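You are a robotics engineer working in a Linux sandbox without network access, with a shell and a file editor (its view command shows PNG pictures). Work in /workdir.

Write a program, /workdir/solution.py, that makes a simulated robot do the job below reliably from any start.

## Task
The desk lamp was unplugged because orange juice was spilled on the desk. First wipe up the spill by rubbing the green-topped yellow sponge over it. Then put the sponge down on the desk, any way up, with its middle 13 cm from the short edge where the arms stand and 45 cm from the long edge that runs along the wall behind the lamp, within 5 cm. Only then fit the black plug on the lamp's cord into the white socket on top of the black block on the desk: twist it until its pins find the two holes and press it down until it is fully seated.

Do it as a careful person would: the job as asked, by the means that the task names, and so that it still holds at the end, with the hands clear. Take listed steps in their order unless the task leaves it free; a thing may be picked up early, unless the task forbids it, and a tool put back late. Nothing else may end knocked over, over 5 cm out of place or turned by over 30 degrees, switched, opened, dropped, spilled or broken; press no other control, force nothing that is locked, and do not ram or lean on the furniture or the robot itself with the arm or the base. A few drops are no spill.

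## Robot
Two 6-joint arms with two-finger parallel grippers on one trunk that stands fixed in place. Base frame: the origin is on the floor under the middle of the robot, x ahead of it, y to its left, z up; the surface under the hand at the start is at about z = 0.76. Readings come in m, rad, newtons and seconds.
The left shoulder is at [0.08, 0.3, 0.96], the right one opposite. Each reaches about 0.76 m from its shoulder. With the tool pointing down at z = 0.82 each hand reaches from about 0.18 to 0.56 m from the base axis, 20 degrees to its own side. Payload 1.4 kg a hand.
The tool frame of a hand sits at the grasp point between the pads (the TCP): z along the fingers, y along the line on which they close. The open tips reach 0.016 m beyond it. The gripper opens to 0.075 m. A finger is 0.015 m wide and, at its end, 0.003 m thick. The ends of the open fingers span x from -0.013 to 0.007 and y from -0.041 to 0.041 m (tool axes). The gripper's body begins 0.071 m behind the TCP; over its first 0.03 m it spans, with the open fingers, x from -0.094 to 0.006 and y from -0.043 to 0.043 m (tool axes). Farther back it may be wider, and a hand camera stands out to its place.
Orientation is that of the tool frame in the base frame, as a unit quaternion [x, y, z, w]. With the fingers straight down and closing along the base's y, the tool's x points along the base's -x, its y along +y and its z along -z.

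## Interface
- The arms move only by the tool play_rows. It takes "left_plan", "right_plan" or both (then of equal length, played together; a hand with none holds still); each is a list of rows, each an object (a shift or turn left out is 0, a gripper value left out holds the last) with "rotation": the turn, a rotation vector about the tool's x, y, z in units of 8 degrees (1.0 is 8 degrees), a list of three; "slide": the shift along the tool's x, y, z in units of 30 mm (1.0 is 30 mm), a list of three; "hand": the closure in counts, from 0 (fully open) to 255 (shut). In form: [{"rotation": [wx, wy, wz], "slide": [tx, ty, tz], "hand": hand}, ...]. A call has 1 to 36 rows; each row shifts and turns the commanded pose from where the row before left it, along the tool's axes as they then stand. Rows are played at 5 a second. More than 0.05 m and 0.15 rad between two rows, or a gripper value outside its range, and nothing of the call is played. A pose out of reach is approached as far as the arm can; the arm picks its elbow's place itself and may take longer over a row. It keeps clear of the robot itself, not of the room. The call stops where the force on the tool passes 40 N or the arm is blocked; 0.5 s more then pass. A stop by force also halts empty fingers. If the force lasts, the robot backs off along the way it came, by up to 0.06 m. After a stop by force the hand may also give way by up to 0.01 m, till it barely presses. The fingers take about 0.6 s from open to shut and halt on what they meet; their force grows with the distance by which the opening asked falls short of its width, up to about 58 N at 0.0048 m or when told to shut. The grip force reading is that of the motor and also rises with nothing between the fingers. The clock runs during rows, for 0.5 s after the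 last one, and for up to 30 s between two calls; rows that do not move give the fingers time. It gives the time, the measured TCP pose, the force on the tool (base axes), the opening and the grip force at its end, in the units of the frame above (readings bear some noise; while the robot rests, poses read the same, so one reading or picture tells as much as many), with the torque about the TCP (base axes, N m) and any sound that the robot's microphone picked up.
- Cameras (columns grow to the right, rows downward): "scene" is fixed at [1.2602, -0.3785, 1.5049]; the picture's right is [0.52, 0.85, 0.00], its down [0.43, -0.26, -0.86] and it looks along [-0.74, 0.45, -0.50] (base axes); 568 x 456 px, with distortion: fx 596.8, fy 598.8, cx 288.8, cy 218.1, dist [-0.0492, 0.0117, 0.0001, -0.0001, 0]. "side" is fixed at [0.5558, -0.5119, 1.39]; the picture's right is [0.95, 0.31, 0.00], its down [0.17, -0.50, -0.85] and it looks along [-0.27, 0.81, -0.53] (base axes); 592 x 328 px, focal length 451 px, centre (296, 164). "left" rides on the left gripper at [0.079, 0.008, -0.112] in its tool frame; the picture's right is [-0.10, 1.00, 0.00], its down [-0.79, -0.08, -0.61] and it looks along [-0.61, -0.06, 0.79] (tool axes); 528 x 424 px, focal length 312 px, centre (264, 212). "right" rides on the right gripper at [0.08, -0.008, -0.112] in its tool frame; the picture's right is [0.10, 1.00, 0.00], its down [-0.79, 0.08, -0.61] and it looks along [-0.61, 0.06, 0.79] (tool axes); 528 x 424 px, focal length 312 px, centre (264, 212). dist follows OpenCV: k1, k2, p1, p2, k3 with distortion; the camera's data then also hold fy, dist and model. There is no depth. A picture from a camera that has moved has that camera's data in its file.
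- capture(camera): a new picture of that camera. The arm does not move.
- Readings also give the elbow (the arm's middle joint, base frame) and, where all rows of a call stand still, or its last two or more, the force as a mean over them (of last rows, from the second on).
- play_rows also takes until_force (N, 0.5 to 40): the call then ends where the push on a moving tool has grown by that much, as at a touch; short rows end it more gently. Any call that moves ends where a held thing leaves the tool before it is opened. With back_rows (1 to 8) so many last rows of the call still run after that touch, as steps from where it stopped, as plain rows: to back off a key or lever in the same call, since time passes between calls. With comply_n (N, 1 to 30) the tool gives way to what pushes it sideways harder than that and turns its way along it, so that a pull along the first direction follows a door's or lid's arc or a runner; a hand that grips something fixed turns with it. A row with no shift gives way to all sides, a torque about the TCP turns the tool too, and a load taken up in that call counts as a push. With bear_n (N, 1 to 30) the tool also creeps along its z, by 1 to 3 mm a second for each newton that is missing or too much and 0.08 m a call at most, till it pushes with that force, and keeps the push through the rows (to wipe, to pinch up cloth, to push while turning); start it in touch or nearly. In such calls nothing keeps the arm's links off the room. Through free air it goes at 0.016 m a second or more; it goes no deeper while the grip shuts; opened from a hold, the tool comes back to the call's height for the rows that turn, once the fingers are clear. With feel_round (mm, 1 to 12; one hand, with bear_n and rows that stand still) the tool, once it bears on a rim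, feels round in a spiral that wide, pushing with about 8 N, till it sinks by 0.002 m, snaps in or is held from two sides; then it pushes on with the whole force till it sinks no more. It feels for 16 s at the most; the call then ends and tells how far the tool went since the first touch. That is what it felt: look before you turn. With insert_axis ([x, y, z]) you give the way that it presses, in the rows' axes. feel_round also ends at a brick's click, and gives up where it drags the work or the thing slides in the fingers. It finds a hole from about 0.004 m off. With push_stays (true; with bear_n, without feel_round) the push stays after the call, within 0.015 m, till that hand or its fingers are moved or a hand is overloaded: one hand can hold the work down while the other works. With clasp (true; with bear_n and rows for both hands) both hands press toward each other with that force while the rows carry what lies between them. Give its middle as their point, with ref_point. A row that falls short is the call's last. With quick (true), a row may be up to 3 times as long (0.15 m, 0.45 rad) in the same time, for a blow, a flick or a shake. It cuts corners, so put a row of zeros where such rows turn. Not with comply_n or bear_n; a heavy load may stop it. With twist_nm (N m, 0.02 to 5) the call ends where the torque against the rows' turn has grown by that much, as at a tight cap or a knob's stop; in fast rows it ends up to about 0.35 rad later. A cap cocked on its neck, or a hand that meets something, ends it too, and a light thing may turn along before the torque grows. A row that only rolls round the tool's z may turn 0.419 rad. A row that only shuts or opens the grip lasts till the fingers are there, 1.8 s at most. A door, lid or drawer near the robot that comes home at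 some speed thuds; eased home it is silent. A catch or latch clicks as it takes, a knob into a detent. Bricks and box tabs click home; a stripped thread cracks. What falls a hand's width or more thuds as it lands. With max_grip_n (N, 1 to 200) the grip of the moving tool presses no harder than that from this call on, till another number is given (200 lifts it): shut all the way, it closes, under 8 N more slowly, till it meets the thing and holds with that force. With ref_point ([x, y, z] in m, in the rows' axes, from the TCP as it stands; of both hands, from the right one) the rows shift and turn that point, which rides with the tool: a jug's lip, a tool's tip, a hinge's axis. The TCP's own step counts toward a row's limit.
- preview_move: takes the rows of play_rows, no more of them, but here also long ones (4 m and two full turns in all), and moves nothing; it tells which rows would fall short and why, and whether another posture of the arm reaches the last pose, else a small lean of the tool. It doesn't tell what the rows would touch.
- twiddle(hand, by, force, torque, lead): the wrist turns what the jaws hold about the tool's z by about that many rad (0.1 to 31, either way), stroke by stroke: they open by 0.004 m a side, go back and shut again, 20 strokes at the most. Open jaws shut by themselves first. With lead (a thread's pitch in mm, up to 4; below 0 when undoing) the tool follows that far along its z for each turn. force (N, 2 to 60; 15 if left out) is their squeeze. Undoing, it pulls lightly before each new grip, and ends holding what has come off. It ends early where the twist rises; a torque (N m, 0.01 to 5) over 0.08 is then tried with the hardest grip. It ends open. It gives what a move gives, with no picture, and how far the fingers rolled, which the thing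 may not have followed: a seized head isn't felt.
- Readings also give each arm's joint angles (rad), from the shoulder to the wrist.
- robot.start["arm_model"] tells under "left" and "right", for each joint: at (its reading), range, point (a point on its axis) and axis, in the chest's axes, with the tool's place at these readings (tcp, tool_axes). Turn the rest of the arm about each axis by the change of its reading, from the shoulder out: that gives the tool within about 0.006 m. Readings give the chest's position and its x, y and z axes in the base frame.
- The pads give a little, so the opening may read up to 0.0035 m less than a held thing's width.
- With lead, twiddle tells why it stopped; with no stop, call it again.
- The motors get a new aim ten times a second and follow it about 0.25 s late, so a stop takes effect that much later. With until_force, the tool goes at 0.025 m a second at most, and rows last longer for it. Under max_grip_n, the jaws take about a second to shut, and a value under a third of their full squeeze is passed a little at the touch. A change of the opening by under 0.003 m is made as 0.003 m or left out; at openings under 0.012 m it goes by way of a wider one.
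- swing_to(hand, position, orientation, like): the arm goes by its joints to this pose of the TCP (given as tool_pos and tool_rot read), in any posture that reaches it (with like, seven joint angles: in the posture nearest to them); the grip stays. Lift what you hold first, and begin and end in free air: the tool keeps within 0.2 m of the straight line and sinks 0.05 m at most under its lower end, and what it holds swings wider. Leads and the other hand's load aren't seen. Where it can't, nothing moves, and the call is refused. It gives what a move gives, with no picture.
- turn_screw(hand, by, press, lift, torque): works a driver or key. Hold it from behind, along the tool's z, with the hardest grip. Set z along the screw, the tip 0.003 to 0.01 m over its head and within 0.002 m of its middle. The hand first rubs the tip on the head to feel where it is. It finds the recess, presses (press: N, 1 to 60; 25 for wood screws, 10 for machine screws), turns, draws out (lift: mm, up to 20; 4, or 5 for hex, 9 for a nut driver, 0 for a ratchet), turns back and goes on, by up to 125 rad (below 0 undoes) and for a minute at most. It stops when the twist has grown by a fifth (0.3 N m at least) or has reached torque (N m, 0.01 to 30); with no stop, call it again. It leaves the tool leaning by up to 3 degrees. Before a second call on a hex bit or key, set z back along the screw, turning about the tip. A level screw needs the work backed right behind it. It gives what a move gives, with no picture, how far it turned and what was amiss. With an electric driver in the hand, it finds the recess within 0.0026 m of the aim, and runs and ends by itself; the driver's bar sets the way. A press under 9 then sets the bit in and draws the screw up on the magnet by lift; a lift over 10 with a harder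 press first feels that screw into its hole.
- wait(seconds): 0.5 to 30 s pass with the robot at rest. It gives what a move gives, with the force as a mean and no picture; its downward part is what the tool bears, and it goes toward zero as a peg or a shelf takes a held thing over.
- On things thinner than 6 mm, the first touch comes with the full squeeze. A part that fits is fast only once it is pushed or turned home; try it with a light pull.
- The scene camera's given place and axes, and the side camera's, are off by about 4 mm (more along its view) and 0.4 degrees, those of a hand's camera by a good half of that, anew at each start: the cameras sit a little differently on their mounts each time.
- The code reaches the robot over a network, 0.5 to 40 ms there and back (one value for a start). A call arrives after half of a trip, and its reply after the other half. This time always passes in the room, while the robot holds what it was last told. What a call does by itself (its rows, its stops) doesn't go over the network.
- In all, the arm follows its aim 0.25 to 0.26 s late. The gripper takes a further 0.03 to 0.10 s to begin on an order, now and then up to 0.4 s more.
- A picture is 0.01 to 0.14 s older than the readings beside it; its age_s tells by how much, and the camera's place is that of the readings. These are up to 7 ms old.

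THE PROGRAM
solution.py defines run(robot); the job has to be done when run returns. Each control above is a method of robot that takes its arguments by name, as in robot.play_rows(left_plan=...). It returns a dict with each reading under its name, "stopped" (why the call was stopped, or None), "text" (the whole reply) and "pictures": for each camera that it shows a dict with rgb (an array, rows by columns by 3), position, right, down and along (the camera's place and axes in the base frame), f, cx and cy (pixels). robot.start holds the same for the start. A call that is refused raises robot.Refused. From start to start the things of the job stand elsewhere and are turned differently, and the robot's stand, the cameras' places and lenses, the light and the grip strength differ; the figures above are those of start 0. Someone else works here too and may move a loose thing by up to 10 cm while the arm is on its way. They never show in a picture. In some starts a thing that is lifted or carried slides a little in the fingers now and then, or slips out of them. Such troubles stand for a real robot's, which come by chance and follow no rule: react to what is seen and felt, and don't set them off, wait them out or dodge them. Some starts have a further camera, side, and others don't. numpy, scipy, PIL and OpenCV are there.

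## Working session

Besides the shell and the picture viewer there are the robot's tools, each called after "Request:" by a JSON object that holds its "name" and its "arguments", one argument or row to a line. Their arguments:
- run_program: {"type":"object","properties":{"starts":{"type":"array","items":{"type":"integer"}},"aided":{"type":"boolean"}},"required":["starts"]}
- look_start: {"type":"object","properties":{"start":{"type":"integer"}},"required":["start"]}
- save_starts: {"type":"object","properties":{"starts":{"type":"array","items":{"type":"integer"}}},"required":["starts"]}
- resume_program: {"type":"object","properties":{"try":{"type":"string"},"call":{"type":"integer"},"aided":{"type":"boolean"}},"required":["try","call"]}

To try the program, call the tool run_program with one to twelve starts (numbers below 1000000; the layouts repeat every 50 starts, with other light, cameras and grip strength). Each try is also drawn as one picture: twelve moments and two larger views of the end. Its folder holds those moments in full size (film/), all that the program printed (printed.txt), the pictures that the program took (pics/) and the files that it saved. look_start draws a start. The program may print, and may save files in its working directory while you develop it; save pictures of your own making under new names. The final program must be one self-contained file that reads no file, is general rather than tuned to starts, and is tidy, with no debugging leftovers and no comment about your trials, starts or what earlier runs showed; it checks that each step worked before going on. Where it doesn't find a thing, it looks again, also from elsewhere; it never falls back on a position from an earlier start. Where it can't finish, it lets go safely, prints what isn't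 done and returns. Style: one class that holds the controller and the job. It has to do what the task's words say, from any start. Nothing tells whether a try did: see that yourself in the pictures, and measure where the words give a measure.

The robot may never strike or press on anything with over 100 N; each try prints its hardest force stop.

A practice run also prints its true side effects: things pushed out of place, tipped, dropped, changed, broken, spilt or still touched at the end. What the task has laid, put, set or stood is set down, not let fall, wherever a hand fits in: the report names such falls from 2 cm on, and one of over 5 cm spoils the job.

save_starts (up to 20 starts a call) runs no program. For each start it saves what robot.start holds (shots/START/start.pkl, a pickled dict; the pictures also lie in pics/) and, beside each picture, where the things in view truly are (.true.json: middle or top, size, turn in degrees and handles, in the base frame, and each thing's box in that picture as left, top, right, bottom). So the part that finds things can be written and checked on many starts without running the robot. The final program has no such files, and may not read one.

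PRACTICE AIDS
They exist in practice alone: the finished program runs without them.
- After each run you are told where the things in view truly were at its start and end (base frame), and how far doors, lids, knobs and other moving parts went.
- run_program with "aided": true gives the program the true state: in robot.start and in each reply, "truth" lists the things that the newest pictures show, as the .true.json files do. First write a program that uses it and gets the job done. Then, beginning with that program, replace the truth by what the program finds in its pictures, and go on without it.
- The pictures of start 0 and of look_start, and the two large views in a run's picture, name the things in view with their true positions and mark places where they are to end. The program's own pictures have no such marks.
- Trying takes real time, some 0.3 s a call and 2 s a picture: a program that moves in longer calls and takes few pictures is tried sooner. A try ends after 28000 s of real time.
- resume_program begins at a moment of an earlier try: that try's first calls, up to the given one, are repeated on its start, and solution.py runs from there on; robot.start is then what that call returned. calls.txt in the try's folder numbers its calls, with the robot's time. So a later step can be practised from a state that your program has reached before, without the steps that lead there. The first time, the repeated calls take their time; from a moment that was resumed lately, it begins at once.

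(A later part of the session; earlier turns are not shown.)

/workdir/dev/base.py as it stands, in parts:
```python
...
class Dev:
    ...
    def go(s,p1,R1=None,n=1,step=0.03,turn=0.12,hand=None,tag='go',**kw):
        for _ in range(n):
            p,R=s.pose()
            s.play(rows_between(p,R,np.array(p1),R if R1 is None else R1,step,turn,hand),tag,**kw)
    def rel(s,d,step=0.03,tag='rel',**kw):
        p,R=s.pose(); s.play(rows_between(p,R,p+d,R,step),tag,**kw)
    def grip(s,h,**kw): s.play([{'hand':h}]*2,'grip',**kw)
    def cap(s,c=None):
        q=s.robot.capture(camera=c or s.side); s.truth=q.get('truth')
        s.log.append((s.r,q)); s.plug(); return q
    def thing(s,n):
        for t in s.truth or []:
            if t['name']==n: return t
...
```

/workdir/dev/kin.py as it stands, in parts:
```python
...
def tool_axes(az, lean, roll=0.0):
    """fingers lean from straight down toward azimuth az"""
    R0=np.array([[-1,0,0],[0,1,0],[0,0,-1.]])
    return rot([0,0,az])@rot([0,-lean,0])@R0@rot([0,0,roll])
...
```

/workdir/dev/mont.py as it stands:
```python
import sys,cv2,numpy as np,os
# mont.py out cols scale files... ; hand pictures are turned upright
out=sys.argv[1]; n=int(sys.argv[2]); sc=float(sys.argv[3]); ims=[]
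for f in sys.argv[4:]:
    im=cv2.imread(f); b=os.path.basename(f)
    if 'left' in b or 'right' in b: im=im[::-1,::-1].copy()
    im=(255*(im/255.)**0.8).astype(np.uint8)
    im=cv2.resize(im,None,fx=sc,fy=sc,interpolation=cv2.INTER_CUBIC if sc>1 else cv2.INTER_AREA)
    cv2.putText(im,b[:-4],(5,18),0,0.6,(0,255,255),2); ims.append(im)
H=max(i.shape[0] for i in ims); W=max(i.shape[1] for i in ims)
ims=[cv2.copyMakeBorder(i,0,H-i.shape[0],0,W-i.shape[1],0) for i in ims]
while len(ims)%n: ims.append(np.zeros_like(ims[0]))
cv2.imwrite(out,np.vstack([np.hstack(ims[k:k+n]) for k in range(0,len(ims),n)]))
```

Request:
{"name": "run_program", "arguments": {
  "starts": [5],
  "aided": true
}}

```text
start 5: the program ran to its end; ended at 28 s after 31 calls; force stops 0; side effects: sponge was laid on the spill, not wiped over it; picture: runs/005_start5/film.png
truly, at the start (base frame, m): sponge middle [0.38, 0.21, 0.776]; desk middle [1.185, -0.23, 0.38], turned 0.0 degrees; lamp plug middle [0.604, 0.177, 0.789], turned 103.0 degrees; desk socket middle [0.58, 0.33, 0.794], turned 0.0 degrees; coin middle [0.515, -0.19, 0.761], turned 50.0 degrees; coin middle [0.48, -0.235, 0.761], turned 150.0 degrees; magnifying glass middle [0.4, -0.31, 0.769], turned 12.0 degrees; coin middle [0.565, -0.175, 0.761], turned 100.0 degrees; coin middle [0.55, -0.23, 0.761], turned 0.0 degrees; note checker middle [0.68, 0.02, 0.804], turned 0.0 degrees
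truly, at the end (base frame, m): sponge middle [0.38, 0.21, 0.776]; desk middle [1.185, -0.23, 0.38], turned 0.0 degrees; lamp plug middle [0.648, 0.143, 0.778], turned -156.0 degrees; desk socket middle [0.58, 0.33, 0.794], turned 0.0 degrees; note checker middle [0.68, 0.02, 0.804], turned 0.0 degrees; eraser middle [0.7, 0.185, 0.766], turned 25.0 degrees; note checker switch middle [0.75, 0.036, 0.851], turned to -12.0 degrees (shut -12.0, open 12.0); lamp cord middle [0.75, 0.216, 0.782]; coin middle [0.565, -0.175, 0.761], turned 100.0 degrees; coin middle [0.515, -0.19, 0.761], turned 50.0 degrees; coin middle [0.55, -0.23, 0.761], turned 0.0 degrees; coin middle [0.48, -0.235, 0.761], turned 150.0 degrees; magnifying glass middle [0.4, -0.31, 0.769], turned 12.0 degrees; usb stick middle [0.79, -0.17, 0.764], turned 40.0 degrees; desk lamp switch middle [0.88, 0.319, 0.785], turned to 12.0 degrees (shut -12.0, open 12.0); socket block cord middle [0.58, 0.416, 0.538]
truly, parts that move: note checker switch turns from -12 (shut) to 12 (open) degrees: -12 at the start, -12 to -12 on the way, -12 at the end; desk lamp switch turns from -12 (shut) to 12 (open) degrees: 12 at the start, 12 to 12 on the way, 12 at the end
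.8522] z [ 0.727  0.261 -0.635] y [-0.345  0.939 -0.008] F [-0.7, 1.4, -0.2] T [-0.05, -0.03, 0.0] w 0.0749 0.1 stop None
   plug [0.648, 0.143, 0.778] -156.0 90 [0.757, 0.799] [[0.819, 0.369, 0.768], [0.66, 0.115, 0.778], [0.674, 0.088, 0.79], [0.843, 0.37, 0.771]]
 t 20.0 p [0.5661 0.1752 0.8522] z [ 0.727  0.261 -0.635] y [-0.345  0.939 -0.008] F [-0.4, 0.7, 0.0] T [-0.02, 0.01, -0.02] w 0.0749 0.1 stop None
   plug [0.648, 0.143, 0.778] -156.0 90 [0.757, 0.799] [[0.819, 0.369, 0.768], [0.66, 0.115, 0.778], [0.674, 0.088, 0.79], [0.843, 0.37, 0.771]]
   plug [0.648, 0.143, 0.778] -156.0 90 [0.757, 0.799] [[0.819, 0.369, 0.768], [0.66, 0.115, 0.778], [0.674, 0.088, 0.79], [0.843, 0.37, 0.771]]
   plug [0.648, 0.143, 0.778] -156.0 90 [0.757, 0.799] [[0.819, 0.369, 0.768], [0.66, 0.115, 0.778], [0.674, 0.088, 0.79], [0.843, 0.37, 0.771]]
rel t 21.0 p [0.5244 0.1579 0.8859] z [ 0.729  0.258 -0.634] y [-0.338  0.941 -0.005] F [6.8, -3.0, -1.6] T [-0.03, 0.0, -0.11] w 0.0749 0.0 stop None
   plug [0.648, 0.143, 0.778] -156.0 90 [0.757, 0.799] [[0.819, 0.369, 0.768], [0.66, 0.115, 0.778], [0.674, 0.088, 0.79], [0.843, 0.37, 0.771]]
   plug [0.648, 0.143, 0.778] -156.0 90 [0.757, 0.799] [[0.819, 0.369, 0.768], [0.66, 0.115, 0.778], [0.674, 0.088, 0.79], [0.843, 0.37, 0.771]]
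go t 22.6 p [0.5183 0.1233 0.8997] z [ 0.935  0.013 -0.355] y [-0.014  1.    -0.   ] F [2.9, -2.0, -0.6] T [0.01, 0.08, 0.05] w 0.0 45.5 stop None
rel t 27.1 p [0.519  0.1219 0.8154] z [ 0.939  0.006 -0.344] y [-0.008  1.    -0.006] F [-0.7, 0.4, 0.9] T [0.05, 0.44, -0.03] w 0.0 46.2 stop stopped in row 20 (left hand): the force on the tool changed by as much as was asked; the commanded pose now lies on the row's line, as far along as the tool got
      ["stopped in row 20 (left hand): the force on the tool changed by as much as was asked; the commanded pose now lies on the row's line, as far along as the tool got"]
   plug [0.648, 0.143, 0.778] -156.0 90 [0.757, 0.799] [[0.819, 0.369, 0.768], [0.66, 0.115, 0.778], [0.674, 0.088, 0.79], [0.843, 0.37, 0.771]]
   plug [0.648, 0.143, 0.778] -156.0 90 [0.757, 0.799] [[0.819, 0.369, 0.768], [0.66, 0.115, 0.778], [0.674, 0.088, 0.79], [0.843, 0.37, 0.771]]
   plug [0.648, 0.143, 0.778] -156.0 90 [0.757, 0.799] [[0.819, 0.369, 0.768], [0.66, 0.115, 0.778], [0.674, 0.088, 0.79], [0.843, 0.37, 0.771]]
rel t 28.1 p [0.5191 0.1233 0.8576] z [ 0.936  0.004 -0.352] y [-0.004  1.     0.002] F [-1.7, 0.1, -3.9] T [-0.09, -0.11, 0.03] w 0.0 46.1 stop None
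```

```bash
cd /workdir; R=$(ls -d runs/* | tail -1); echo $R; cut -c1-230 $R/printed.txt; python3 dev/mont.py /tmp/m.png 4 0.8 $(ls $R/pics/*.png | grep -v /000)
```

```text
runs/005_start5
   plug [0.604, 0.177, 0.789] 103.0 1 [0.76, 0.819] None
go t 2.8 p [0.5662 0.1885 0.8642] z [ 0.72  -0.259 -0.644] y [ 0.336  0.942 -0.003] F [-8.4, -0.2, 0.9] T [-0.04, -0.05, 0.08] w 0.0749 0.0 stop None
go t 3.5 p [0.5688 0.1896 0.8659] z [ 0.723 -0.26  -0.64 ] y [0.342 0.94  0.004] F [-3.0, -0.5, 1.8] T [0.03, 0.03, 0.07] w 0.0749 0.0 stop None
   plug [0.604, 0.177, 0.789] 103.0 1 [0.76, 0.819] [[0.843, 0.37, 0.771], [0.604, 0.188, 0.851], [0.603, 0.177, 0.82], [0.843, 0.37, 0.771]]
go t 5.5 p [0.603  0.1803 0.8123] z [ 0.717 -0.264 -0.645] y [ 0.345  0.939 -0.   ] F [-8.1, 1.2, 1.7] T [-0.03, -0.07, -0.04] w 0.0749 0.0 stop None
go t 6.3 p [0.6032 0.1761 0.8132] z [ 0.719 -0.267 -0.641] y [0.351 0.937 0.003] F [-4.2, 2.6, 1.0] T [-0.04, -0.01, -0.03] w 0.0749 0.1 stop None
   plug [0.612, 0.177, 0.789] 103.0 17 [0.755, 0.823] [[0.843, 0.37, 0.771], [0.621, 0.177, 0.818], [0.621, 0.177, 0.818], [0.843, 0.37, 0.771]]
   plug [0.612, 0.177, 0.789] 103.0 17 [0.755, 0.823] [[0.843, 0.37, 0.771], [0.621, 0.177, 0.818], [0.621, 0.177, 0.818], [0.843, 0.37, 0.771]]
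grip t 7.7 p [0.6072 0.1751 0.8179] z [ 0.732 -0.268 -0.626] y [0.346 0.938 0.002] F [-3.6, 1.3, 1.0] T [-0.03, -0.07, -0.01] w 0.0 45.3 stop None
   plug [0.648, 0.143, 0.778] -156.0 90 [0.757, 0.799] [[0.819, 0.369, 0.768], [0.66, 0.115, 0.778], [0.674, 0.088, 0.79], [0.843, 0.37, 0.771]]
   plug [0.648, 0.143, 0.778] -156.0 90 [0.757, 0.799] [[0.819, 0.369, 0.768], [0.66, 0.115, 0.778], [0.674, 0.088, 0.79], [0.843, 0.37, 0.771]]
rel t 9.0 p [0.6038 0.1767 0.8485] z [ 0.71  -0.265 -0.653] y [ 0.346  0.938 -0.004] F [-1.4, -0.2, -2.9] T [-0.02, -0.08, 0.01] w 0.0 45.8 stop None
   plug [0.648, 0.143, 0.778] -156.0 90 [0.757, 0.799] [[0.819, 0.369, 0.768], [0.66, 0.115, 0.778], [0.674, 0.088, 0.79], [0.843, 0.37, 0.771]]
   plug [0.648, 0.143, 0.778] -156.0 90 [0.757, 0.799] [[0.819, 0.369, 0.768], [0.66, 0.115, 0.778], [0.674, 0.088, 0.79], [0.843, 0.37, 0.771]]
   plug [0.648, 0.143, 0.778] -156.0 90 [0.757, 0.799] [[0.819, 0.369, 0.768], [0.66, 0.115, 0.778], [0.674, 0.088, 0.79], [0.843, 0.37, 0.771]]
go t 10.8 p [0.5639 0.1773 0.8512] z [ 0.721  0.259 -0.643] y [-0.336  0.942  0.002] F [-0.8, 2.4, -2.1] T [-0.05, -0.02, -0.07] w 0.0 45.5 stop None
   plug [0.648, 0.143, 0.778] -156.0 90 [0.757, 0.799] [[0.819, 0.369, 0.768], [0.66, 0.115, 0.778], [0.674, 0.088, 0.79], [0.843, 0.37, 0.771]]
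   plug [0.648, 0.143, 0.778] -156.0 90 [0.757, 0.799] [[0.819, 0.369, 0.768], [0.66, 0.115, 0.778], [0.674, 0.088, 0.79], [0.843, 0.37, 0.771]]
rel t 12.3 p [0.5667 0.1758 0.8523] z [ 0.73   0.255 -0.634] y [-0.338  0.941 -0.01 ] F [-0.8, 0.0, -0.2] T [0.02, -0.06, 0.02] w 0.0 45.4 stop stopped in row 4 (left hand): the force on the tool changed by as much as was asked; t
      ["stopped in row 4 (left hand): the force on the tool changed by as much as was asked; the commanded pose now lies on the row's line, as far along as the tool got"]
   plug [0.648, 0.143, 0.778] -156.0 90 [0.757, 0.799] [[0.819, 0.369, 0.768], [0.66, 0.115, 0.778], [0.674, 0.088, 0.79], [0.843, 0.37, 0.771]]
   plug [0.648, 0.143, 0.778] -156.0 90 [0.757, 0.799] [[0.819, 0.369, 0.768], [0.66, 0.115, 0.778], [0.674, 0.088, 0.79], [0.843, 0.37, 0.771]]
grip t 13.6 p [0.5663 0.1756 0.8521] z [ 0.727  0.259 -0.636] y [-0.344  0.939 -0.01 ] F [-2.2, 1.3, 0.5] T [-0.02, -0.01, -0.03] w 0.0371 0.0 stop None
   plug [0.648, 0.143, 0.778] -156.0 90 [0.757, 0.799] [[0.819, 0.369, 0.768], [0.66, 0.115, 0.778], [0.674, 0.088, 0.79], [0.843, 0.37, 0.771]]
   plug [0.648, 0.143, 0.778] -156.0 90 [0.757, 0.799] [[0.819, 0.369, 0.768], [0.66, 0.115, 0.778], [0.674, 0.088, 0.79], [0.843, 0.37, 0.771]]
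 t 16.2 p [0.5663 0.1756 0.8521] z [ 0.727  0.259 -0.636] y [-0.344  0.939 -0.01 ] F [-1.9, 1.3, -0.3] T [-0.01, -0.05, -0.04] w 0.0371 0.0 stop None
   plug [0.648, 0.143, 0.778] -156.0 90 [0.757, 0.799] [[0.819, 0.369, 0.768], [0.66, 0.115, 0.778], [0.674, 0.088, 0.79], [0.843, 0.37, 0.771]]
grip t 17.5 p [0.5661 0.1752 0.8522] z [ 0.727  0.261 -0.635] y [-0.345  0.939 -0.008] F [-0.7, 1.4, -0.2] T [-0.05, -0.03, 0.0] w 0.0749 0.1 stop None
   plug [0.648, 0.143, 0.778] -156.0 90 [0.757, 0.799] [[0.819, 0.369, 0.768], [0.66, 0.115, 0.778], [0.674, 0.088, 0.79], [0.843, 0.37, 0.771]]
 t 20.0 p [0.5661 0.1752 0.8522] z [ 0.727  0.261 -0.635] y [-0.345  0.939 -0.008] F [-0.4, 0.7, 0.0] T [-0.02, 0.01, -0.02] w 0.0749 0.1 stop None
   plug [0.648, 0.143, 0.778] -156.0 90 [0.757, 0.799] [[0.819, 0.369, 0.768], [0.66, 0.115, 0.778], [0.674, 0.088, 0.79], [0.843, 0.37, 0.771]]
   plug [0.648, 0.143, 0.778] -156.0 90 [0.757, 0.799] [[0.819, 0.369, 0.768], [0.66, 0.115, 0.778], [0.674, 0.088, 0.79], [0.843, 0.37, 0.771]]
   plug [0.648, 0.143, 0.778] -156.0 90 [0.757, 0.799] [[0.819, 0.369, 0.768], [0.66, 0.115, 0.778], [0.674, 0.088, 0.79], [0.843, 0.37, 0.771]]
rel t 21.0 p [0.5244 0.1579 0.8859] z [ 0.729  0.258 -0.634] y [-0.338  0.941 -0.005] F [6.8, -3.0, -1.6] T [-0.03, 0.0, -0.11] w 0.0749 0.0 stop None
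   plug [0.648, 0.143, 0.778] -156.0 90 [0.757, 0.799] [[0.819, 0.369, 0.768], [0.66, 0.115, 0.778], [0.674, 0.088, 0.79], [0.843, 0.37, 0.771]]
   plug [0.648, 0.143, 0.778] -156.0 90 [0.757, 0.799] [[0.819, 0.369, 0.768], [0.66, 0.115, 0.778], [0.674, 0.088, 0.79], [0.843, 0.37, 0.771]]
go t 22.6 p [0.5183 0.1233 0.8997] z [ 0.935  0.013 -0.355] y [-0.014  1.    -0.   ] F [2.9, -2.0, -0.6] T [0.01, 0.08, 0.05] w 0.0 45.5 stop None
rel t 27.1 p [0.519  0.1219 0.8154] z [ 0.939  0.006 -0.344] y [-0.008  1.    -0.006] F [-0.7, 0.4, 0.9] T [0.05, 0.44, -0.03] w 0.0 46.2 stop stopped in row 20 (left hand): the force on the tool changed by as much as was asked; t
      ["stopped in row 20 (left hand): the force on the tool changed by as much as was asked; the commanded pose now lies on the row's line, as far along as the tool got"]
   plug [0.648, 0.143, 0.778] -156.0 90 [0.757, 0.799] [[0.819, 0.369, 0.768], [0.66, 0.115, 0.778], [0.674, 0.088, 0.79], [0.843, 0.37, 0.771]]
   plug [0.648, 0.143, 0.778] -156.0 90 [0.757, 0.799] [[0.819, 0.369, 0.768], [0.66, 0.115, 0.778], [0.674, 0.088, 0.79], [0.843, 0.37, 0.771]]
   plug [0.648, 0.143, 0.778] -156.0 90 [0.757, 0.799] [[0.819, 0.369, 0.768], [0.66, 0.115, 0.778], [0.674, 0.088, 0.79], [0.843, 0.37, 0.771]]
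rel t 28.1 p [0.5191 0.1233 0.8576] z [ 0.936  0.004 -0.352] y [-0.004  1.     0.002] F [-1.7, 0.1, -3.9] T [-0.09, -0.11, 0.03] w 0.0 46.1 stop None
```

View /tmp/m.png

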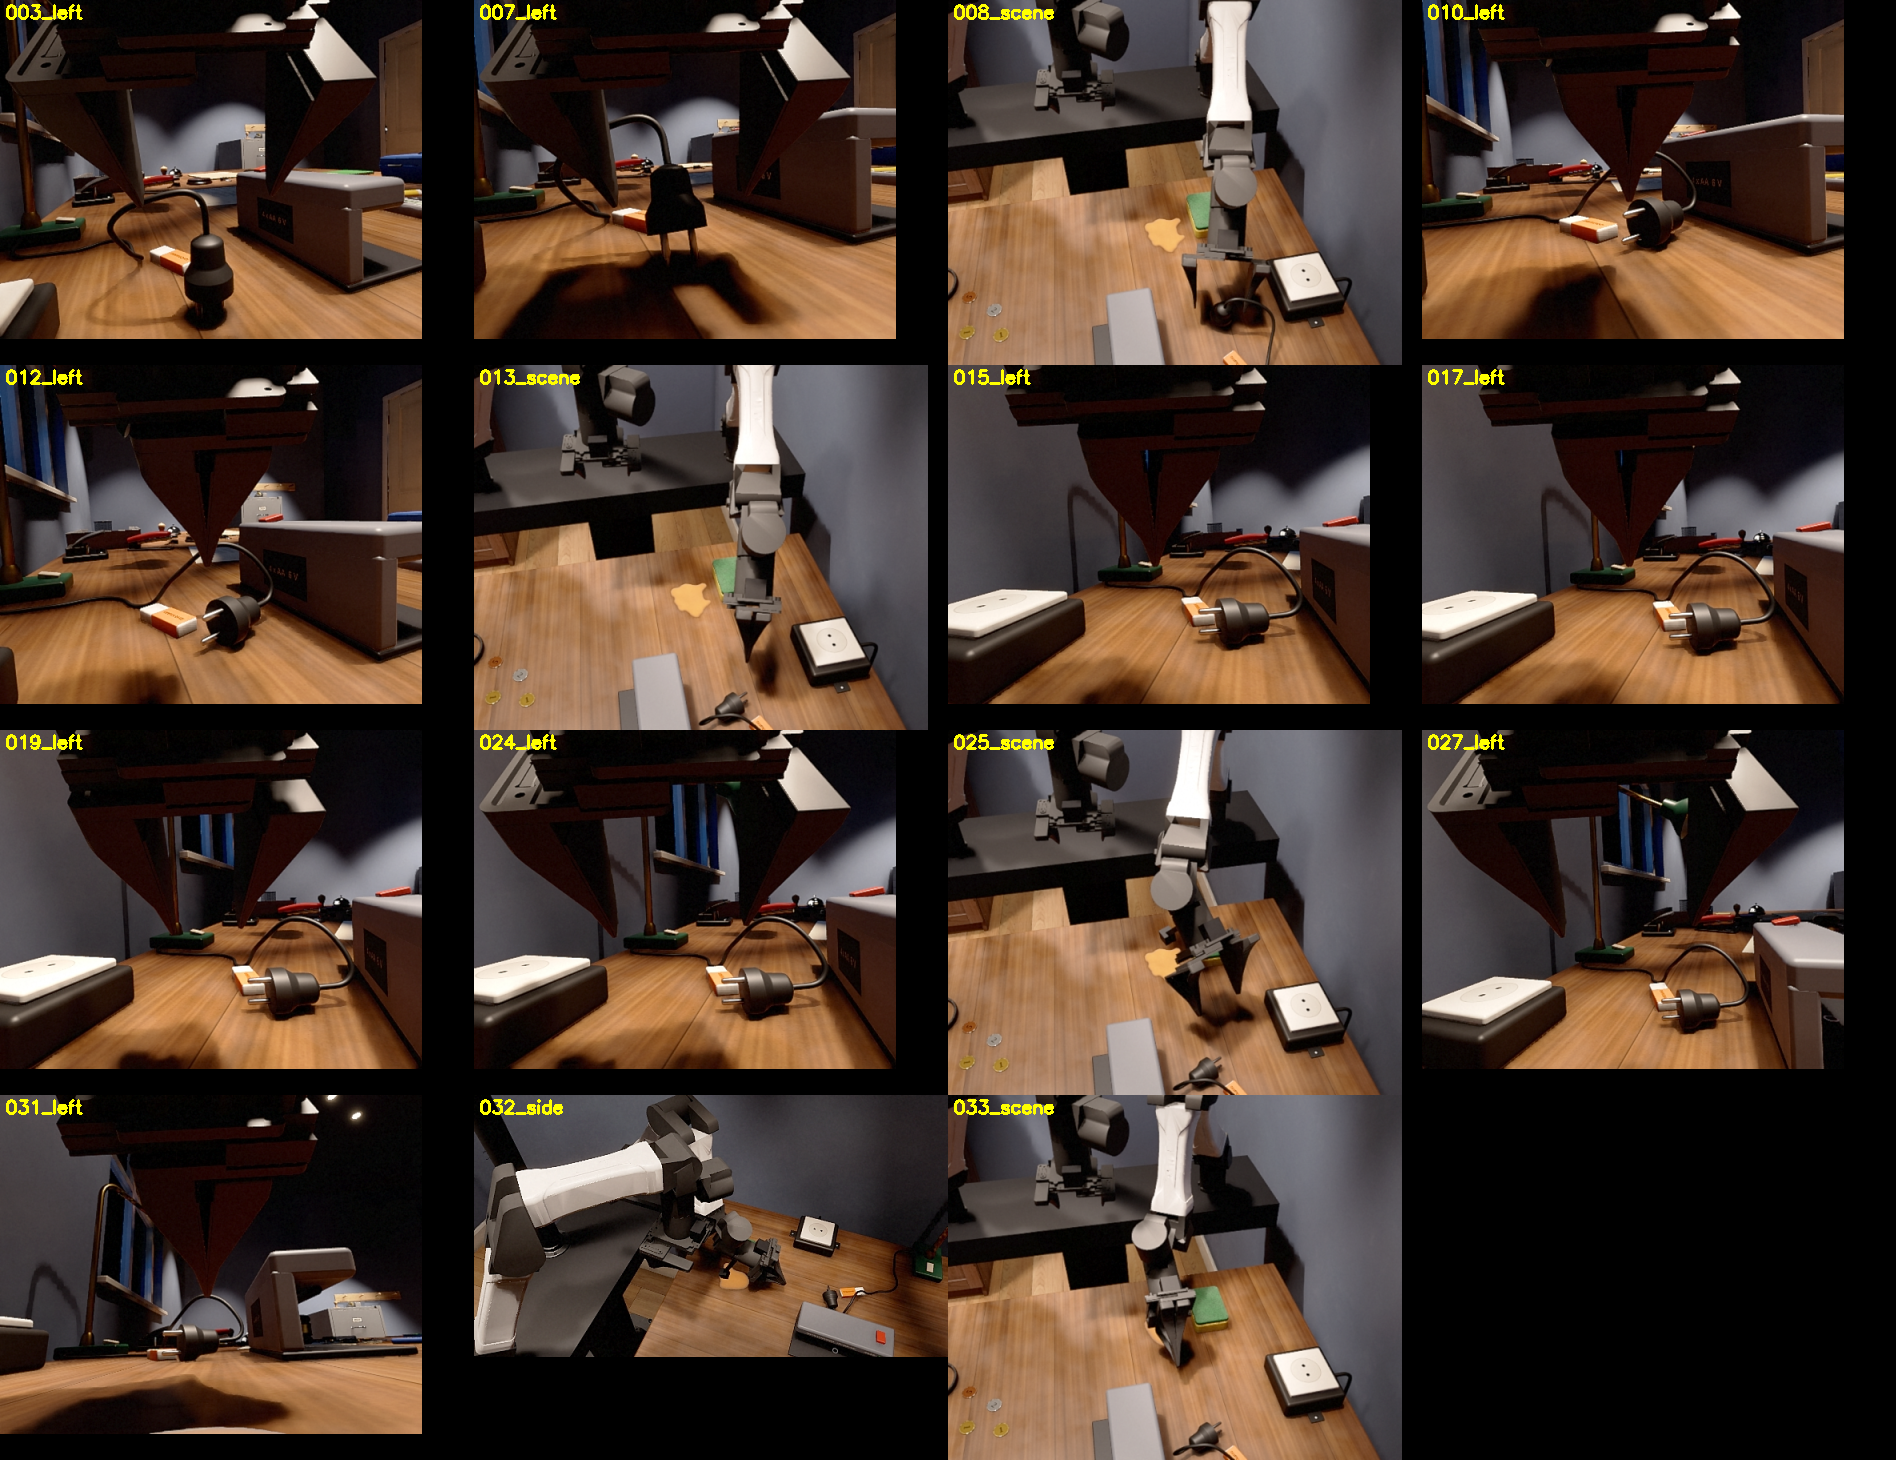

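```bash
cd /workdir && cat > /tmp/a.py <<'E'
import numpy as np
# closed-form check; arm base at origin, shoulder height 0.96
def ik(p,R):
    x,y,z=R[:,0],R[:,1],R[:,2]
    w=p-0.044*x-0.166*z
    q1=np.arctan2(w[1],w[0]); n=np.array([-np.sin(q1),np.cos(q1),0]); u=np.array([np.cos(q1),np.sin(q1),0])
    s=z@n; d=z-s*n; d/=np.linalg.norm(d)
    w5=w-0.074*d; r=w5@u-0.02; h=w5[2]-0.96
    L=np.hypot(r,h); c=(L*L-0.264**2-0.2522**2)/(2*0.264*0.2522)
    if c>0.985: return None
    bend=np.arccos(c); fore=np.arctan2(h,r)-np.arctan2(0.264*np.sin(bend),0.2522+0.264*np.cos(bend))
    q5=(fore-0.153)-np.arctan2(d[2],d@u)
    x0=np.cross(n,d); q7=np.arctan2(np.cross(x0,x)@z,x0@x)
    if abs(q5)>1.5 or abs(s)>0.997 or abs(q7)>2.03: return None
    return q1,q5,np.arcsin(s),q7
D=np.radians
def frame(a,n,th):
    z=np.cos(th)*a+abs(np.sin(th))*n
    x=np.sin(th)*a-np.sign(th)*np.cos(th)*n
    return np.c_[x,np.cross(z,x),z]
def runs(v):
    out=[];st=None
    for i,t in enumerate(v):
        if st is None: st=t
        if i+1==len(v) or v[i+1]-t>5: out.append(f'{st}..{t}'); st=None
    return ','.join(out) or '-'
print('lying: theta feasible')
for d in (0.35,0.42,0.48,0.53,0.58,0.63,0.67):
    print(d,' | '.join(f'a{a}: '+runs([th for th in range(-150,155,5) if abs(th)>=30 and ik(np.array([d,0,0.78]),frame(np.array([np.cos(D(a)),np.sin(D(a)),0]),np.array([0,0,-1.]),D(th)))]) for a in (0,30,45,60,75,90,120,150,180)))
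print('standing: azimuth feasible')
for d in (0.35,0.42,0.48,0.53,0.58,0.63,0.67,0.72,0.74):
    print(d,' | '.join(f'th{th}: '+runs([f for f in range(0,185,5) if ik(np.array([d,0,0.81]),frame(np.array([0,0,-1.]),np.array([np.cos(D(f)),np.sin(D(f)),0]),D(th)))]) for th in (-55,-45,-30,30,45,55,60,65,70)))
E
python3 /tmp/a.py
```

```text
lying: theta feasible
0.35 a0: -115..-30 | a30: -115..-30 | a45: -125..-30 | a60: -130..-30,30..95 | a75: -145..-30,30..120 | a90: -150..-40,30..140 | a120: -150..-85,50..150 | a150: 65..150 | a180: 65..150
0.42 a0: -100..-30 | a30: -105..-30 | a45: -110..-30 | a60: -115..-30,30..90 | a75: -130..-30,30..120 | a90: -150..-35,30..145 | a120: -150..-90,65..150 | a150: 75..150 | a180: 80..150
0.48 a0: -90..-30 | a30: -90..-30 | a45: -95..-30 | a60: -100..-30,30..90 | a75: -110..-30,30..120 | a90: -135..-35,45..145 | a120: -150..-90,80..150 | a150: 90..150 | a180: 90..150
0.53 a0: -75..-30 | a30: -75..-30 | a45: -75..-30 | a60: -75..-30,30..90 | a75: -75..-30,30..100 | a90: -80..-75,100..105 | a120: -150..-90,105..150 | a150: 105..150 | a180: 105..150
0.58 a0: -65..-30 | a30: -65..-30 | a45: -60..-30 | a60: -50..-30,35..70 | a75: - | a90: - | a120: -145..-110,130..150 | a150: 115..150 | a180: 115..150
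0.63 a0: -55..-30 | a30: -50..-30 | a45: -45..-30 | a60: - | a75: - | a90: - | a120: - | a150: 130..150 | a180: 125..150
0.67 a0: -45..-30 | a30: -35..-30 | a45: - | a60: - | a75: - | a90: - | a120: - | a150: 145..150 | a180: 135..150
standing: azimuth feasible
0.35 th-55: 50..100 | th-45: 50..110 | th-30: 50..140 | th30: 0..105 | th45: 0..95 | th55: 0..85 | th60: 0..80 | th65: 0..80 | th70: 0..75
0.42 th-55: 55..90 | th-45: 55..100 | th-30: 55..110 | th30: 0..105 | th45: 0..95 | th55: 0..90 | th60: 0..85 | th65: 0..80 | th70: 0..80
0.48 th-55: 60..85 | th-45: 55..90 | th-30: 55..95 | th30: 0..100 | th45: 0..90 | th55: 0..85 | th60: 0..85 | th65: 0..80 | th70: 0..80
0.53 th-55: 60..75 | th-45: 60..80 | th-30: 55..80 | th30: 0..80 | th45: 0..80 | th55: 0..80 | th60: 0..80 | th65: 0..75 | th70: 0..75
0.58 th-55: 60..65 | th-45: 60..65 | th-30: 60..65 | th30: 0..45 | th45: 0..65 | th55: 0..65 | th60: 0..65 | th65: 0..70 | th70: 0..70
0.63 th-55: - | th-45: - | th-30: - | th30: - | th45: 0..40 | th55: 0..50 | th60: 0..55 | th65: 0..60 | th70: 0..60
0.67 th-55: - | th-45: - | th-30: - | th30: - | th45: 0..0 | th55: 0..35 | th60: 0..40 | th65: 0..45 | th70: 0..50
0.72 th-55: - | th-45: - | th-30: - | th30: - | th45: - | th55: - | th60: 0..0 | th65: 0..20 | th70: 0..25
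0.74 th-55: - | th-45: - | th-30: - | th30: - | th45: - | th55: - | th60: - | th65: - | th70: 0..10
```

```bash
cd /workdir && cat > dev/e3.py <<'E'
def run(robot):
    d=Dev(robot); e=Dev(robot,'right'); D=np.radians
    e.go([0.40,-0.13,0.95],tool_axes(D(70),D(45)),n=2)
    d.go([0.45,0.03,0.90],tool_axes(D(-20),D(0)),n=2)
    e.cap(); d.grip(255); e.cap()
    d.go([0.45,0.03,0.90],tool_axes(D(-70),D(0)),n=2,hand=0); e.cap()
    d.go([0.50,0.10,0.92],tool_axes(D(-20),D(50)),n=2,hand=0); e.cap()
    e.go([0.30,-0.2,1.0],tool_axes(D(0),D(10)))
    t=d.thing('desk socket'); c=np.array([0.58,0.33,0.805])
    for az,ln,back,up in [(0,50,0.05,0.1),(30,50,0.03,0.08),(60,50,0.03,0.08),(60,50,0.0,0.06),(30,60,0.0,0.06),(0,60,0.0,0.06),(10,30,0.0,0.08),(10,50,0.1,0.15),(10,50,0,0.05)]:
        R=tool_axes(D(az),D(ln)); d.go(c+[-back*np.cos(D(az)),-back*np.sin(D(az)),up],R); d.cap()
    for dd in [(0,0.01,0),(0,0.01,0),(0,-0.01,0),(0,-0.01,0),(0,0,0.02),(0,0,-0.02),(0.01,0,0),(-0.02,0,0)]:
        d.rel(np.array(dd)); d.cap()
    pickle.dump(d.log+e.log,open('log.pkl','wb'))
E
cat dev/kin.py dev/base.py dev/e3.py > solution.py
```

```text
(no output)
```

Request:
{"name": "run_program", "arguments": {
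  "starts": [5]
}}

```text
start 5: the program ran to its end; ended at 37 s after 48 calls; force stops 0; side effects: sponge was laid on the spill, not wiped over it; picture: runs/006_start5/film.png
truly, at the start (base frame, m): sponge middle [0.38, 0.21, 0.776]; desk middle [1.185, -0.23, 0.38], turned 0.0 degrees; lamp plug middle [0.604, 0.177, 0.789], turned 103.0 degrees; desk socket middle [0.58, 0.33, 0.794], turned 0.0 degrees; coin middle [0.515, -0.19, 0.761], turned 50.0 degrees; coin middle [0.48, -0.235, 0.761], turned 150.0 degrees; magnifying glass middle [0.4, -0.31, 0.769], turned 12.0 degrees; coin middle [0.565, -0.175, 0.761], turned 100.0 degrees; coin middle [0.55, -0.23, 0.761], turned 0.0 degrees; note checker middle [0.68, 0.02, 0.804], turned 0.0 degrees
truly, at the end (base frame, m): sponge middle [0.38, 0.21, 0.776]; desk middle [1.185, -0.23, 0.38], turned 0.0 degrees; lamp plug middle [0.604, 0.177, 0.789], turned 103.0 degrees; desk socket middle [0.58, 0.33, 0.794], turned 0.0 degrees; lamp cord middle [0.72, 0.256, 0.79]; eraser middle [0.7, 0.185, 0.766], turned 25.0 degrees; magnifying glass middle [0.4, -0.31, 0.769], turned 12.0 degrees; coin middle [0.48, -0.235, 0.761], turned 150.0 degrees; note checker middle [0.68, 0.02, 0.804], turned 0.0 degrees; desk lamp switch middle [0.88, 0.319, 0.785], turned to 12.0 degrees (shut -12.0, open 12.0); coin middle [0.515, -0.19, 0.761], turned 50.0 degrees; socket block cord middle [0.58, 0.416, 0.538]; note checker switch middle [0.75, 0.036, 0.851], turned to -12.0 degrees (shut -12.0, open 12.0); coin middle [0.55, -0.23, 0.761], turned 0.0 degrees; coin middle [0.565, -0.175, 0.761], turned 100.0 degrees; ruler middle [0.5, -0.405, 0.761], turned 1.0 degrees
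truly, parts that move: note checker switch turns from -12 (shut) to 12 (open) degrees: -12 at the start, -12 to -12 on the way, -12 at the end; desk lamp switch turns from -12 (shut) to 12 (open) degrees: 12 at the start, 12 to 12 on the way, 12 at the end
 -0.637] y [-0.02   1.    -0.005] F [-6.3, -1.3, -1.1] T [0.01, -0.01, 0.1] w 0.0749 0.0 stop None
go t 20.1 p [0.555  0.3169 0.8862] z [ 0.677  0.368 -0.638] y [-0.485  0.874 -0.011] F [-5.0, 1.6, 0.4] T [0.0, -0.05, -0.12] w 0.0749 0.1 stop None
go t 21.8 p [0.5655 0.3026 0.8839] z [ 0.378  0.665 -0.644] y [-0.868  0.497  0.004] F [-9.8, 3.1, -0.3] T [-0.07, -0.03, -0.08] w 0.0749 0.0 stop None
go t 22.8 p [0.5781 0.3298 0.8666] z [ 0.374  0.675 -0.636] y [-0.871  0.492  0.01 ] F [-7.9, 0.6, 1.3] T [0.07, 0.03, 0.09] w 0.0749 0.0 stop None
go t 24.5 p [0.5814 0.3293 0.8558] z [ 0.743  0.432 -0.511] y [-0.503  0.864  0.001] F [7.4, -1.1, -2.3] T [-0.02, 0.07, 0.1] w 0.0749 0.0 stop None
go t 26.1 p [0.5797 0.3304 0.863 ] z [ 0.864 -0.005 -0.504] y [ 0.003  1.    -0.005] F [5.3, -0.2, -1.6] T [-0.01, 0.02, 0.08] w 0.0749 0.0 stop None
go t 27.6 p [0.5797 0.3322 0.8974] z [ 0.515  0.085 -0.853] y [-0.165  0.986 -0.001] F [-9.2, 0.0, -0.8] T [-0.06, -0.08, -0.09] w 0.0749 0.1 stop None
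go t 29.0 p [0.4832 0.3115 0.9468] z [ 0.742  0.129 -0.658] y [-0.172  0.985 -0.002] F [6.7, 0.5, 0.9] T [0.04, 0.05, -0.05] w 0.0749 0.0 stop None
go t 30.6 p [0.5778 0.327  0.8612] z [ 0.757  0.14  -0.639] y [-0.181  0.983  0.001] F [-5.7, -0.7, 0.4] T [-0.02, 0.09, 0.05] w 0.0749 0.1 stop None
rel t 31.3 p [0.579  0.3379 0.8629] z [ 0.759  0.141 -0.635] y [-0.183  0.983 -0.   ] F [-3.0, -0.6, 1.7] T [-0.02, 0.05, 0.1] w 0.0749 0.0 stop None
rel t 32.1 p [0.5792 0.3485 0.8639] z [ 0.759  0.141 -0.635] y [-0.183  0.983 -0.   ] F [-1.2, -0.3, -0.5] T [-0.03, 0.02, 0.08] w 0.0749 0.1 stop None
rel t 32.9 p [0.58   0.3411 0.8631] z [ 0.761  0.138 -0.634] y [-0.177  0.984  0.002] F [0.0, 1.2, 1.6] T [0.04, 0.09, -0.09] w 0.0749 0.0 stop None
rel t 33.6 p [0.5804 0.3308 0.8627] z [ 0.761  0.133 -0.635] y [-0.172  0.985  0.   ] F [-3.1, 0.5, 1.7] T [0.01, 0.06, -0.08] w 0.0749 0.1 stop None
rel t 34.4 p [0.577  0.3289 0.8664] z [ 0.746  0.134 -0.653] y [-0.173  0.985  0.004] F [0.0, 0.7, -3.2] T [0.01, -0.05, -0.09] w 0.0749 0.0 stop None
rel t 35.1 p [0.5853 0.3294 0.8719] z [ 0.774  0.134 -0.619] y [-0.172  0.985 -0.002] F [-1.4, 0.6, 1.8] T [0.0, 0.07, -0.03] w 0.0749 0.1 stop None
rel t 35.9 p [0.5892 0.3302 0.8603] z [ 0.761  0.135 -0.634] y [-0.173  0.985  0.002] F [-5.9, 0.6, 0.5] T [0.01, -0.04, -0.01] w 0.0749 0.1 stop None
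rel t 36.6 p [0.5703 0.3296 0.8519] z [ 0.747  0.136 -0.651] y [-0.174  0.985  0.006] F [6.3, 1.2, -2.7] T [-0.02, 0.03, -0.04] w 0.0749 0.1 stop None
```

```bash
cd /workdir; R=$(ls -d runs/* | tail -1); echo $R; python3 dev/mont.py /tmp/m.png 2 1.6 $(ls $R/pics/*right.png | grep -v /000)
```

```text
runs/006_start5
```

View /tmp/m.png

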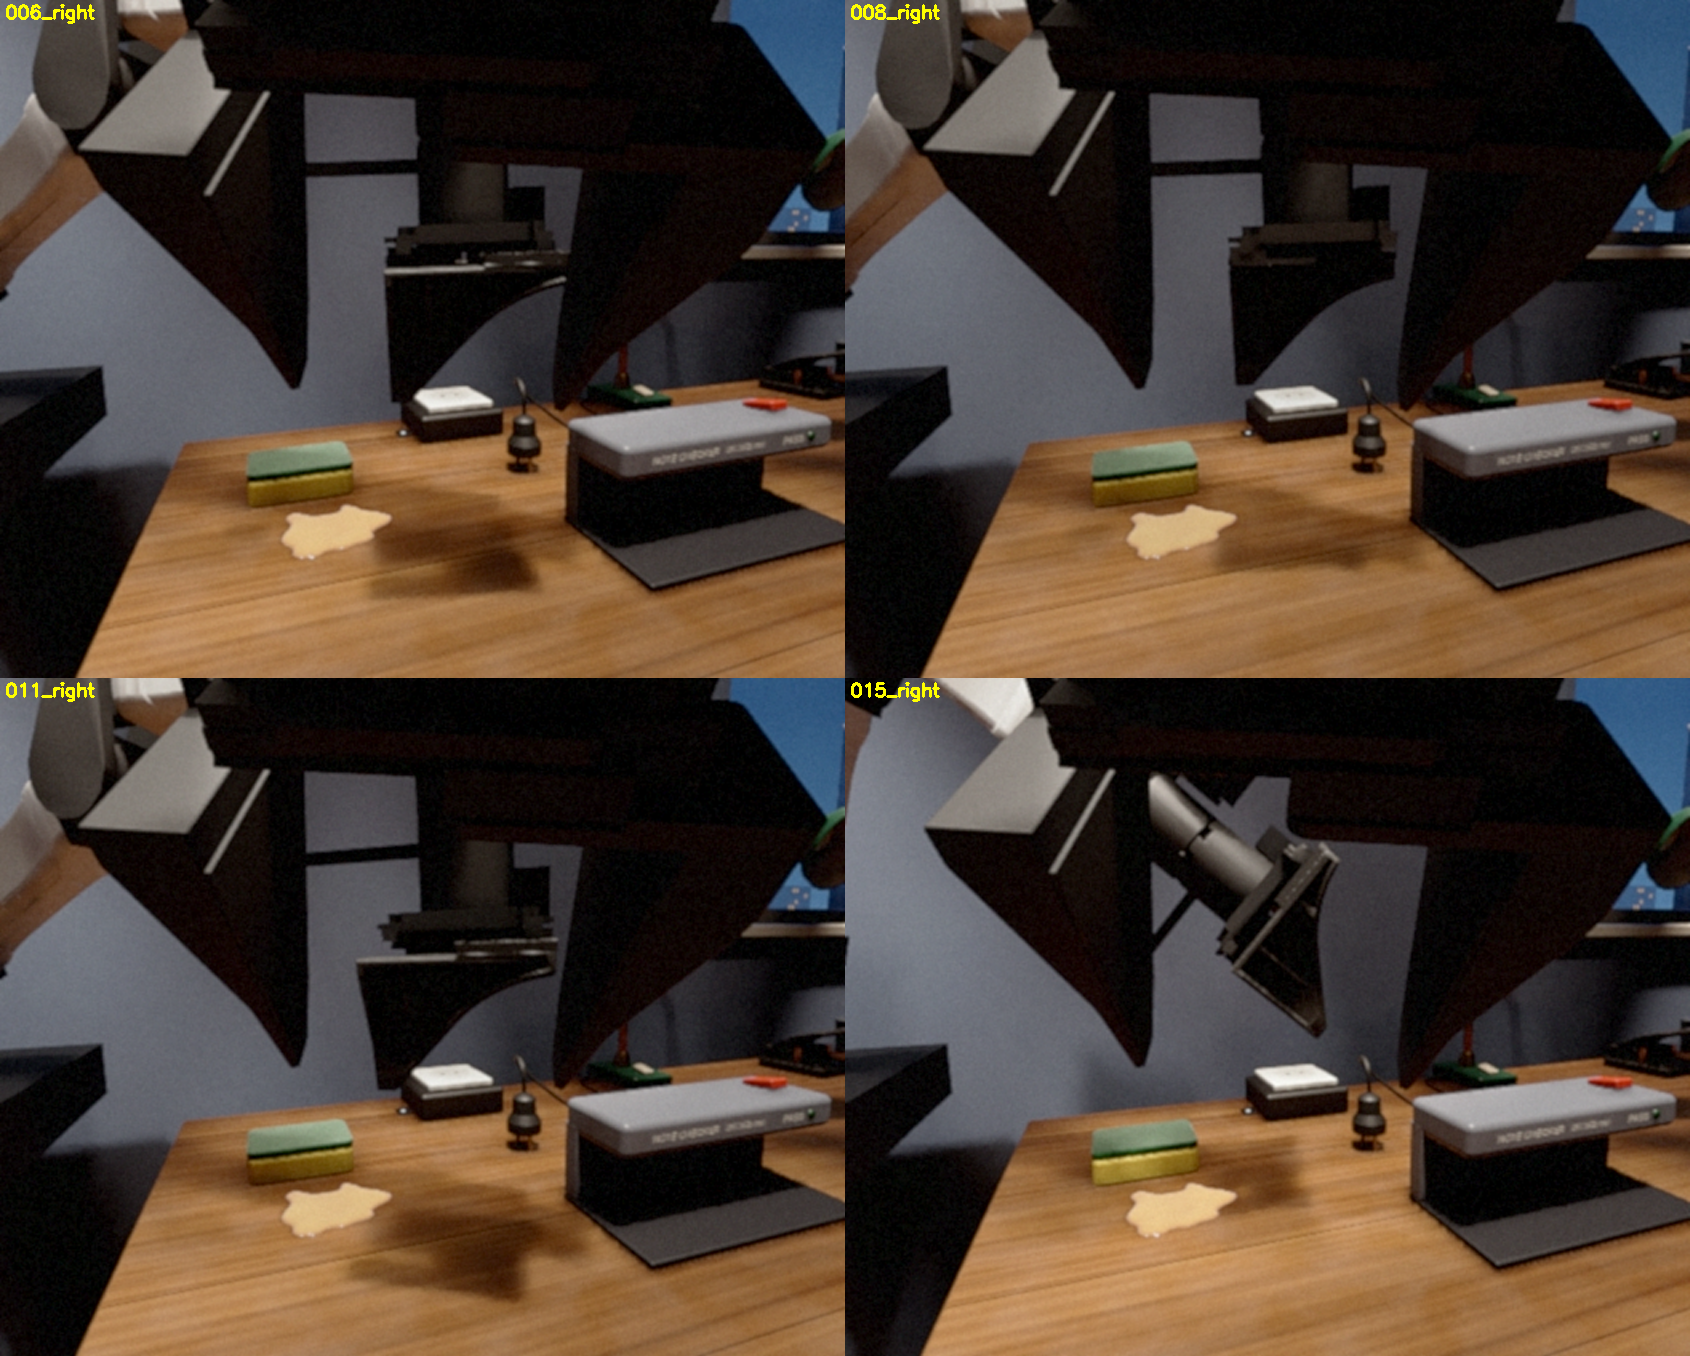

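```bash
cd /workdir && cat > /tmp/a.py <<'E'
import pickle, numpy as np
from scipy.spatial.transform import Rotation as Rot
for i in range(0,50,4):
    s=pickle.load(open(f'shots/{i}/start.pkl','rb'))
    o=[]
    for side in ('left','right'):
        c=s['pictures'][side]; R=Rot.from_quat(s[side+'_tool_rot']).as_matrix()
        o.append((np.round(R.T@(c['position']-s[side+'_tool_pos']),4).tolist(),np.round(R.T@c['along'],3).tolist(),c['f'],'dist' in c))
    print(i,o[0],o[1][2:],[ (s['pictures'][c]['f'],'dist' in s['pictures'][c],np.round(s['pictures'][c]['position'],2).tolist()) for c in ('side',)],s['pictures']['scene']['f'])
E
python3 /tmp/a.py; R=runs/006_start5; python3 dev/mont.py /tmp/m.png 3 1.0 $(ls $R/pics/*left.png | grep -v /000 | head -9)
```

```text
0 ([0.079, 0.0068, -0.1127], [-0.608, -0.058, 0.792], 312.1, False) (312.1, False) [(450.6, False, [0.56, -0.51, 1.39])] 596.8
4 ([0.0794, 0.0073, -0.1126], [-0.61, -0.059, 0.79], 312.1, False) (312.1, False) [(450.6, False, [0.76, -0.41, 1.55])] 596.8
8 ([0.0794, 0.007, -0.1127], [-0.609, -0.058, 0.791], 312.1, False) (312.1, False) [(358.9, False, [0.31, -0.35, 1.59])] 596.8
12 ([0.0791, 0.0071, -0.1126], [-0.609, -0.059, 0.791], 312.1, False) (312.1, False) [(450.6, False, [0.53, -0.5, 1.45])] 548.6
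16 ([0.0793, 0.0074, -0.1126], [-0.609, -0.061, 0.791], 312.1, False) (312.1, False) [(450.6, False, [0.85, -0.48, 1.43])] 596.8
20 ([0.0793, 0.0075, -0.1127], [-0.609, -0.061, 0.791], 312.1, False) (312.1, False) [(450.6, False, [0.4, -0.85, 1.59])] 596.8
24 ([0.0788, 0.0075, -0.1125], [-0.608, -0.06, 0.792], 312.1, False) (312.1, False) [(450.6, False, [1.29, 0.42, 1.54])] 489.1
28 ([0.0789, 0.0072, -0.1123], [-0.609, -0.059, 0.791], 312.1, False) (312.1, False) [(450.6, False, [0.27, -0.59, 1.89])] 506.0
32 ([0.0792, 0.007, -0.1121], [-0.609, -0.06, 0.791], 312.1, False) (312.1, False) [(450.6, False, [0.52, -0.55, 1.37])] 542.4
36 ([0.079, 0.0075, -0.1128], [-0.609, -0.059, 0.791], 312.1, False) (312.1, False) [(450.6, False, [0.51, -0.54, 1.6])] 596.8
40 ([0.0794, 0.007, -0.1126], [-0.611, -0.06, 0.789], 312.1, False) (312.1, False) [(450.6, False, [0.77, -0.63, 1.77])] 541.6
44 ([0.0794, 0.0072, -0.1127], [-0.608, -0.06, 0.792], 312.1, False) (312.1, False) [(450.6, False, [0.68, -0.48, 1.55])] 596.8
48 ([0.0789, 0.0074, -0.1124], [-0.609, -0.062, 0.791], 312.1, False) (312.1, False) [(450.6, False, [0.58, -0.55, 1.55])] 596.8
```

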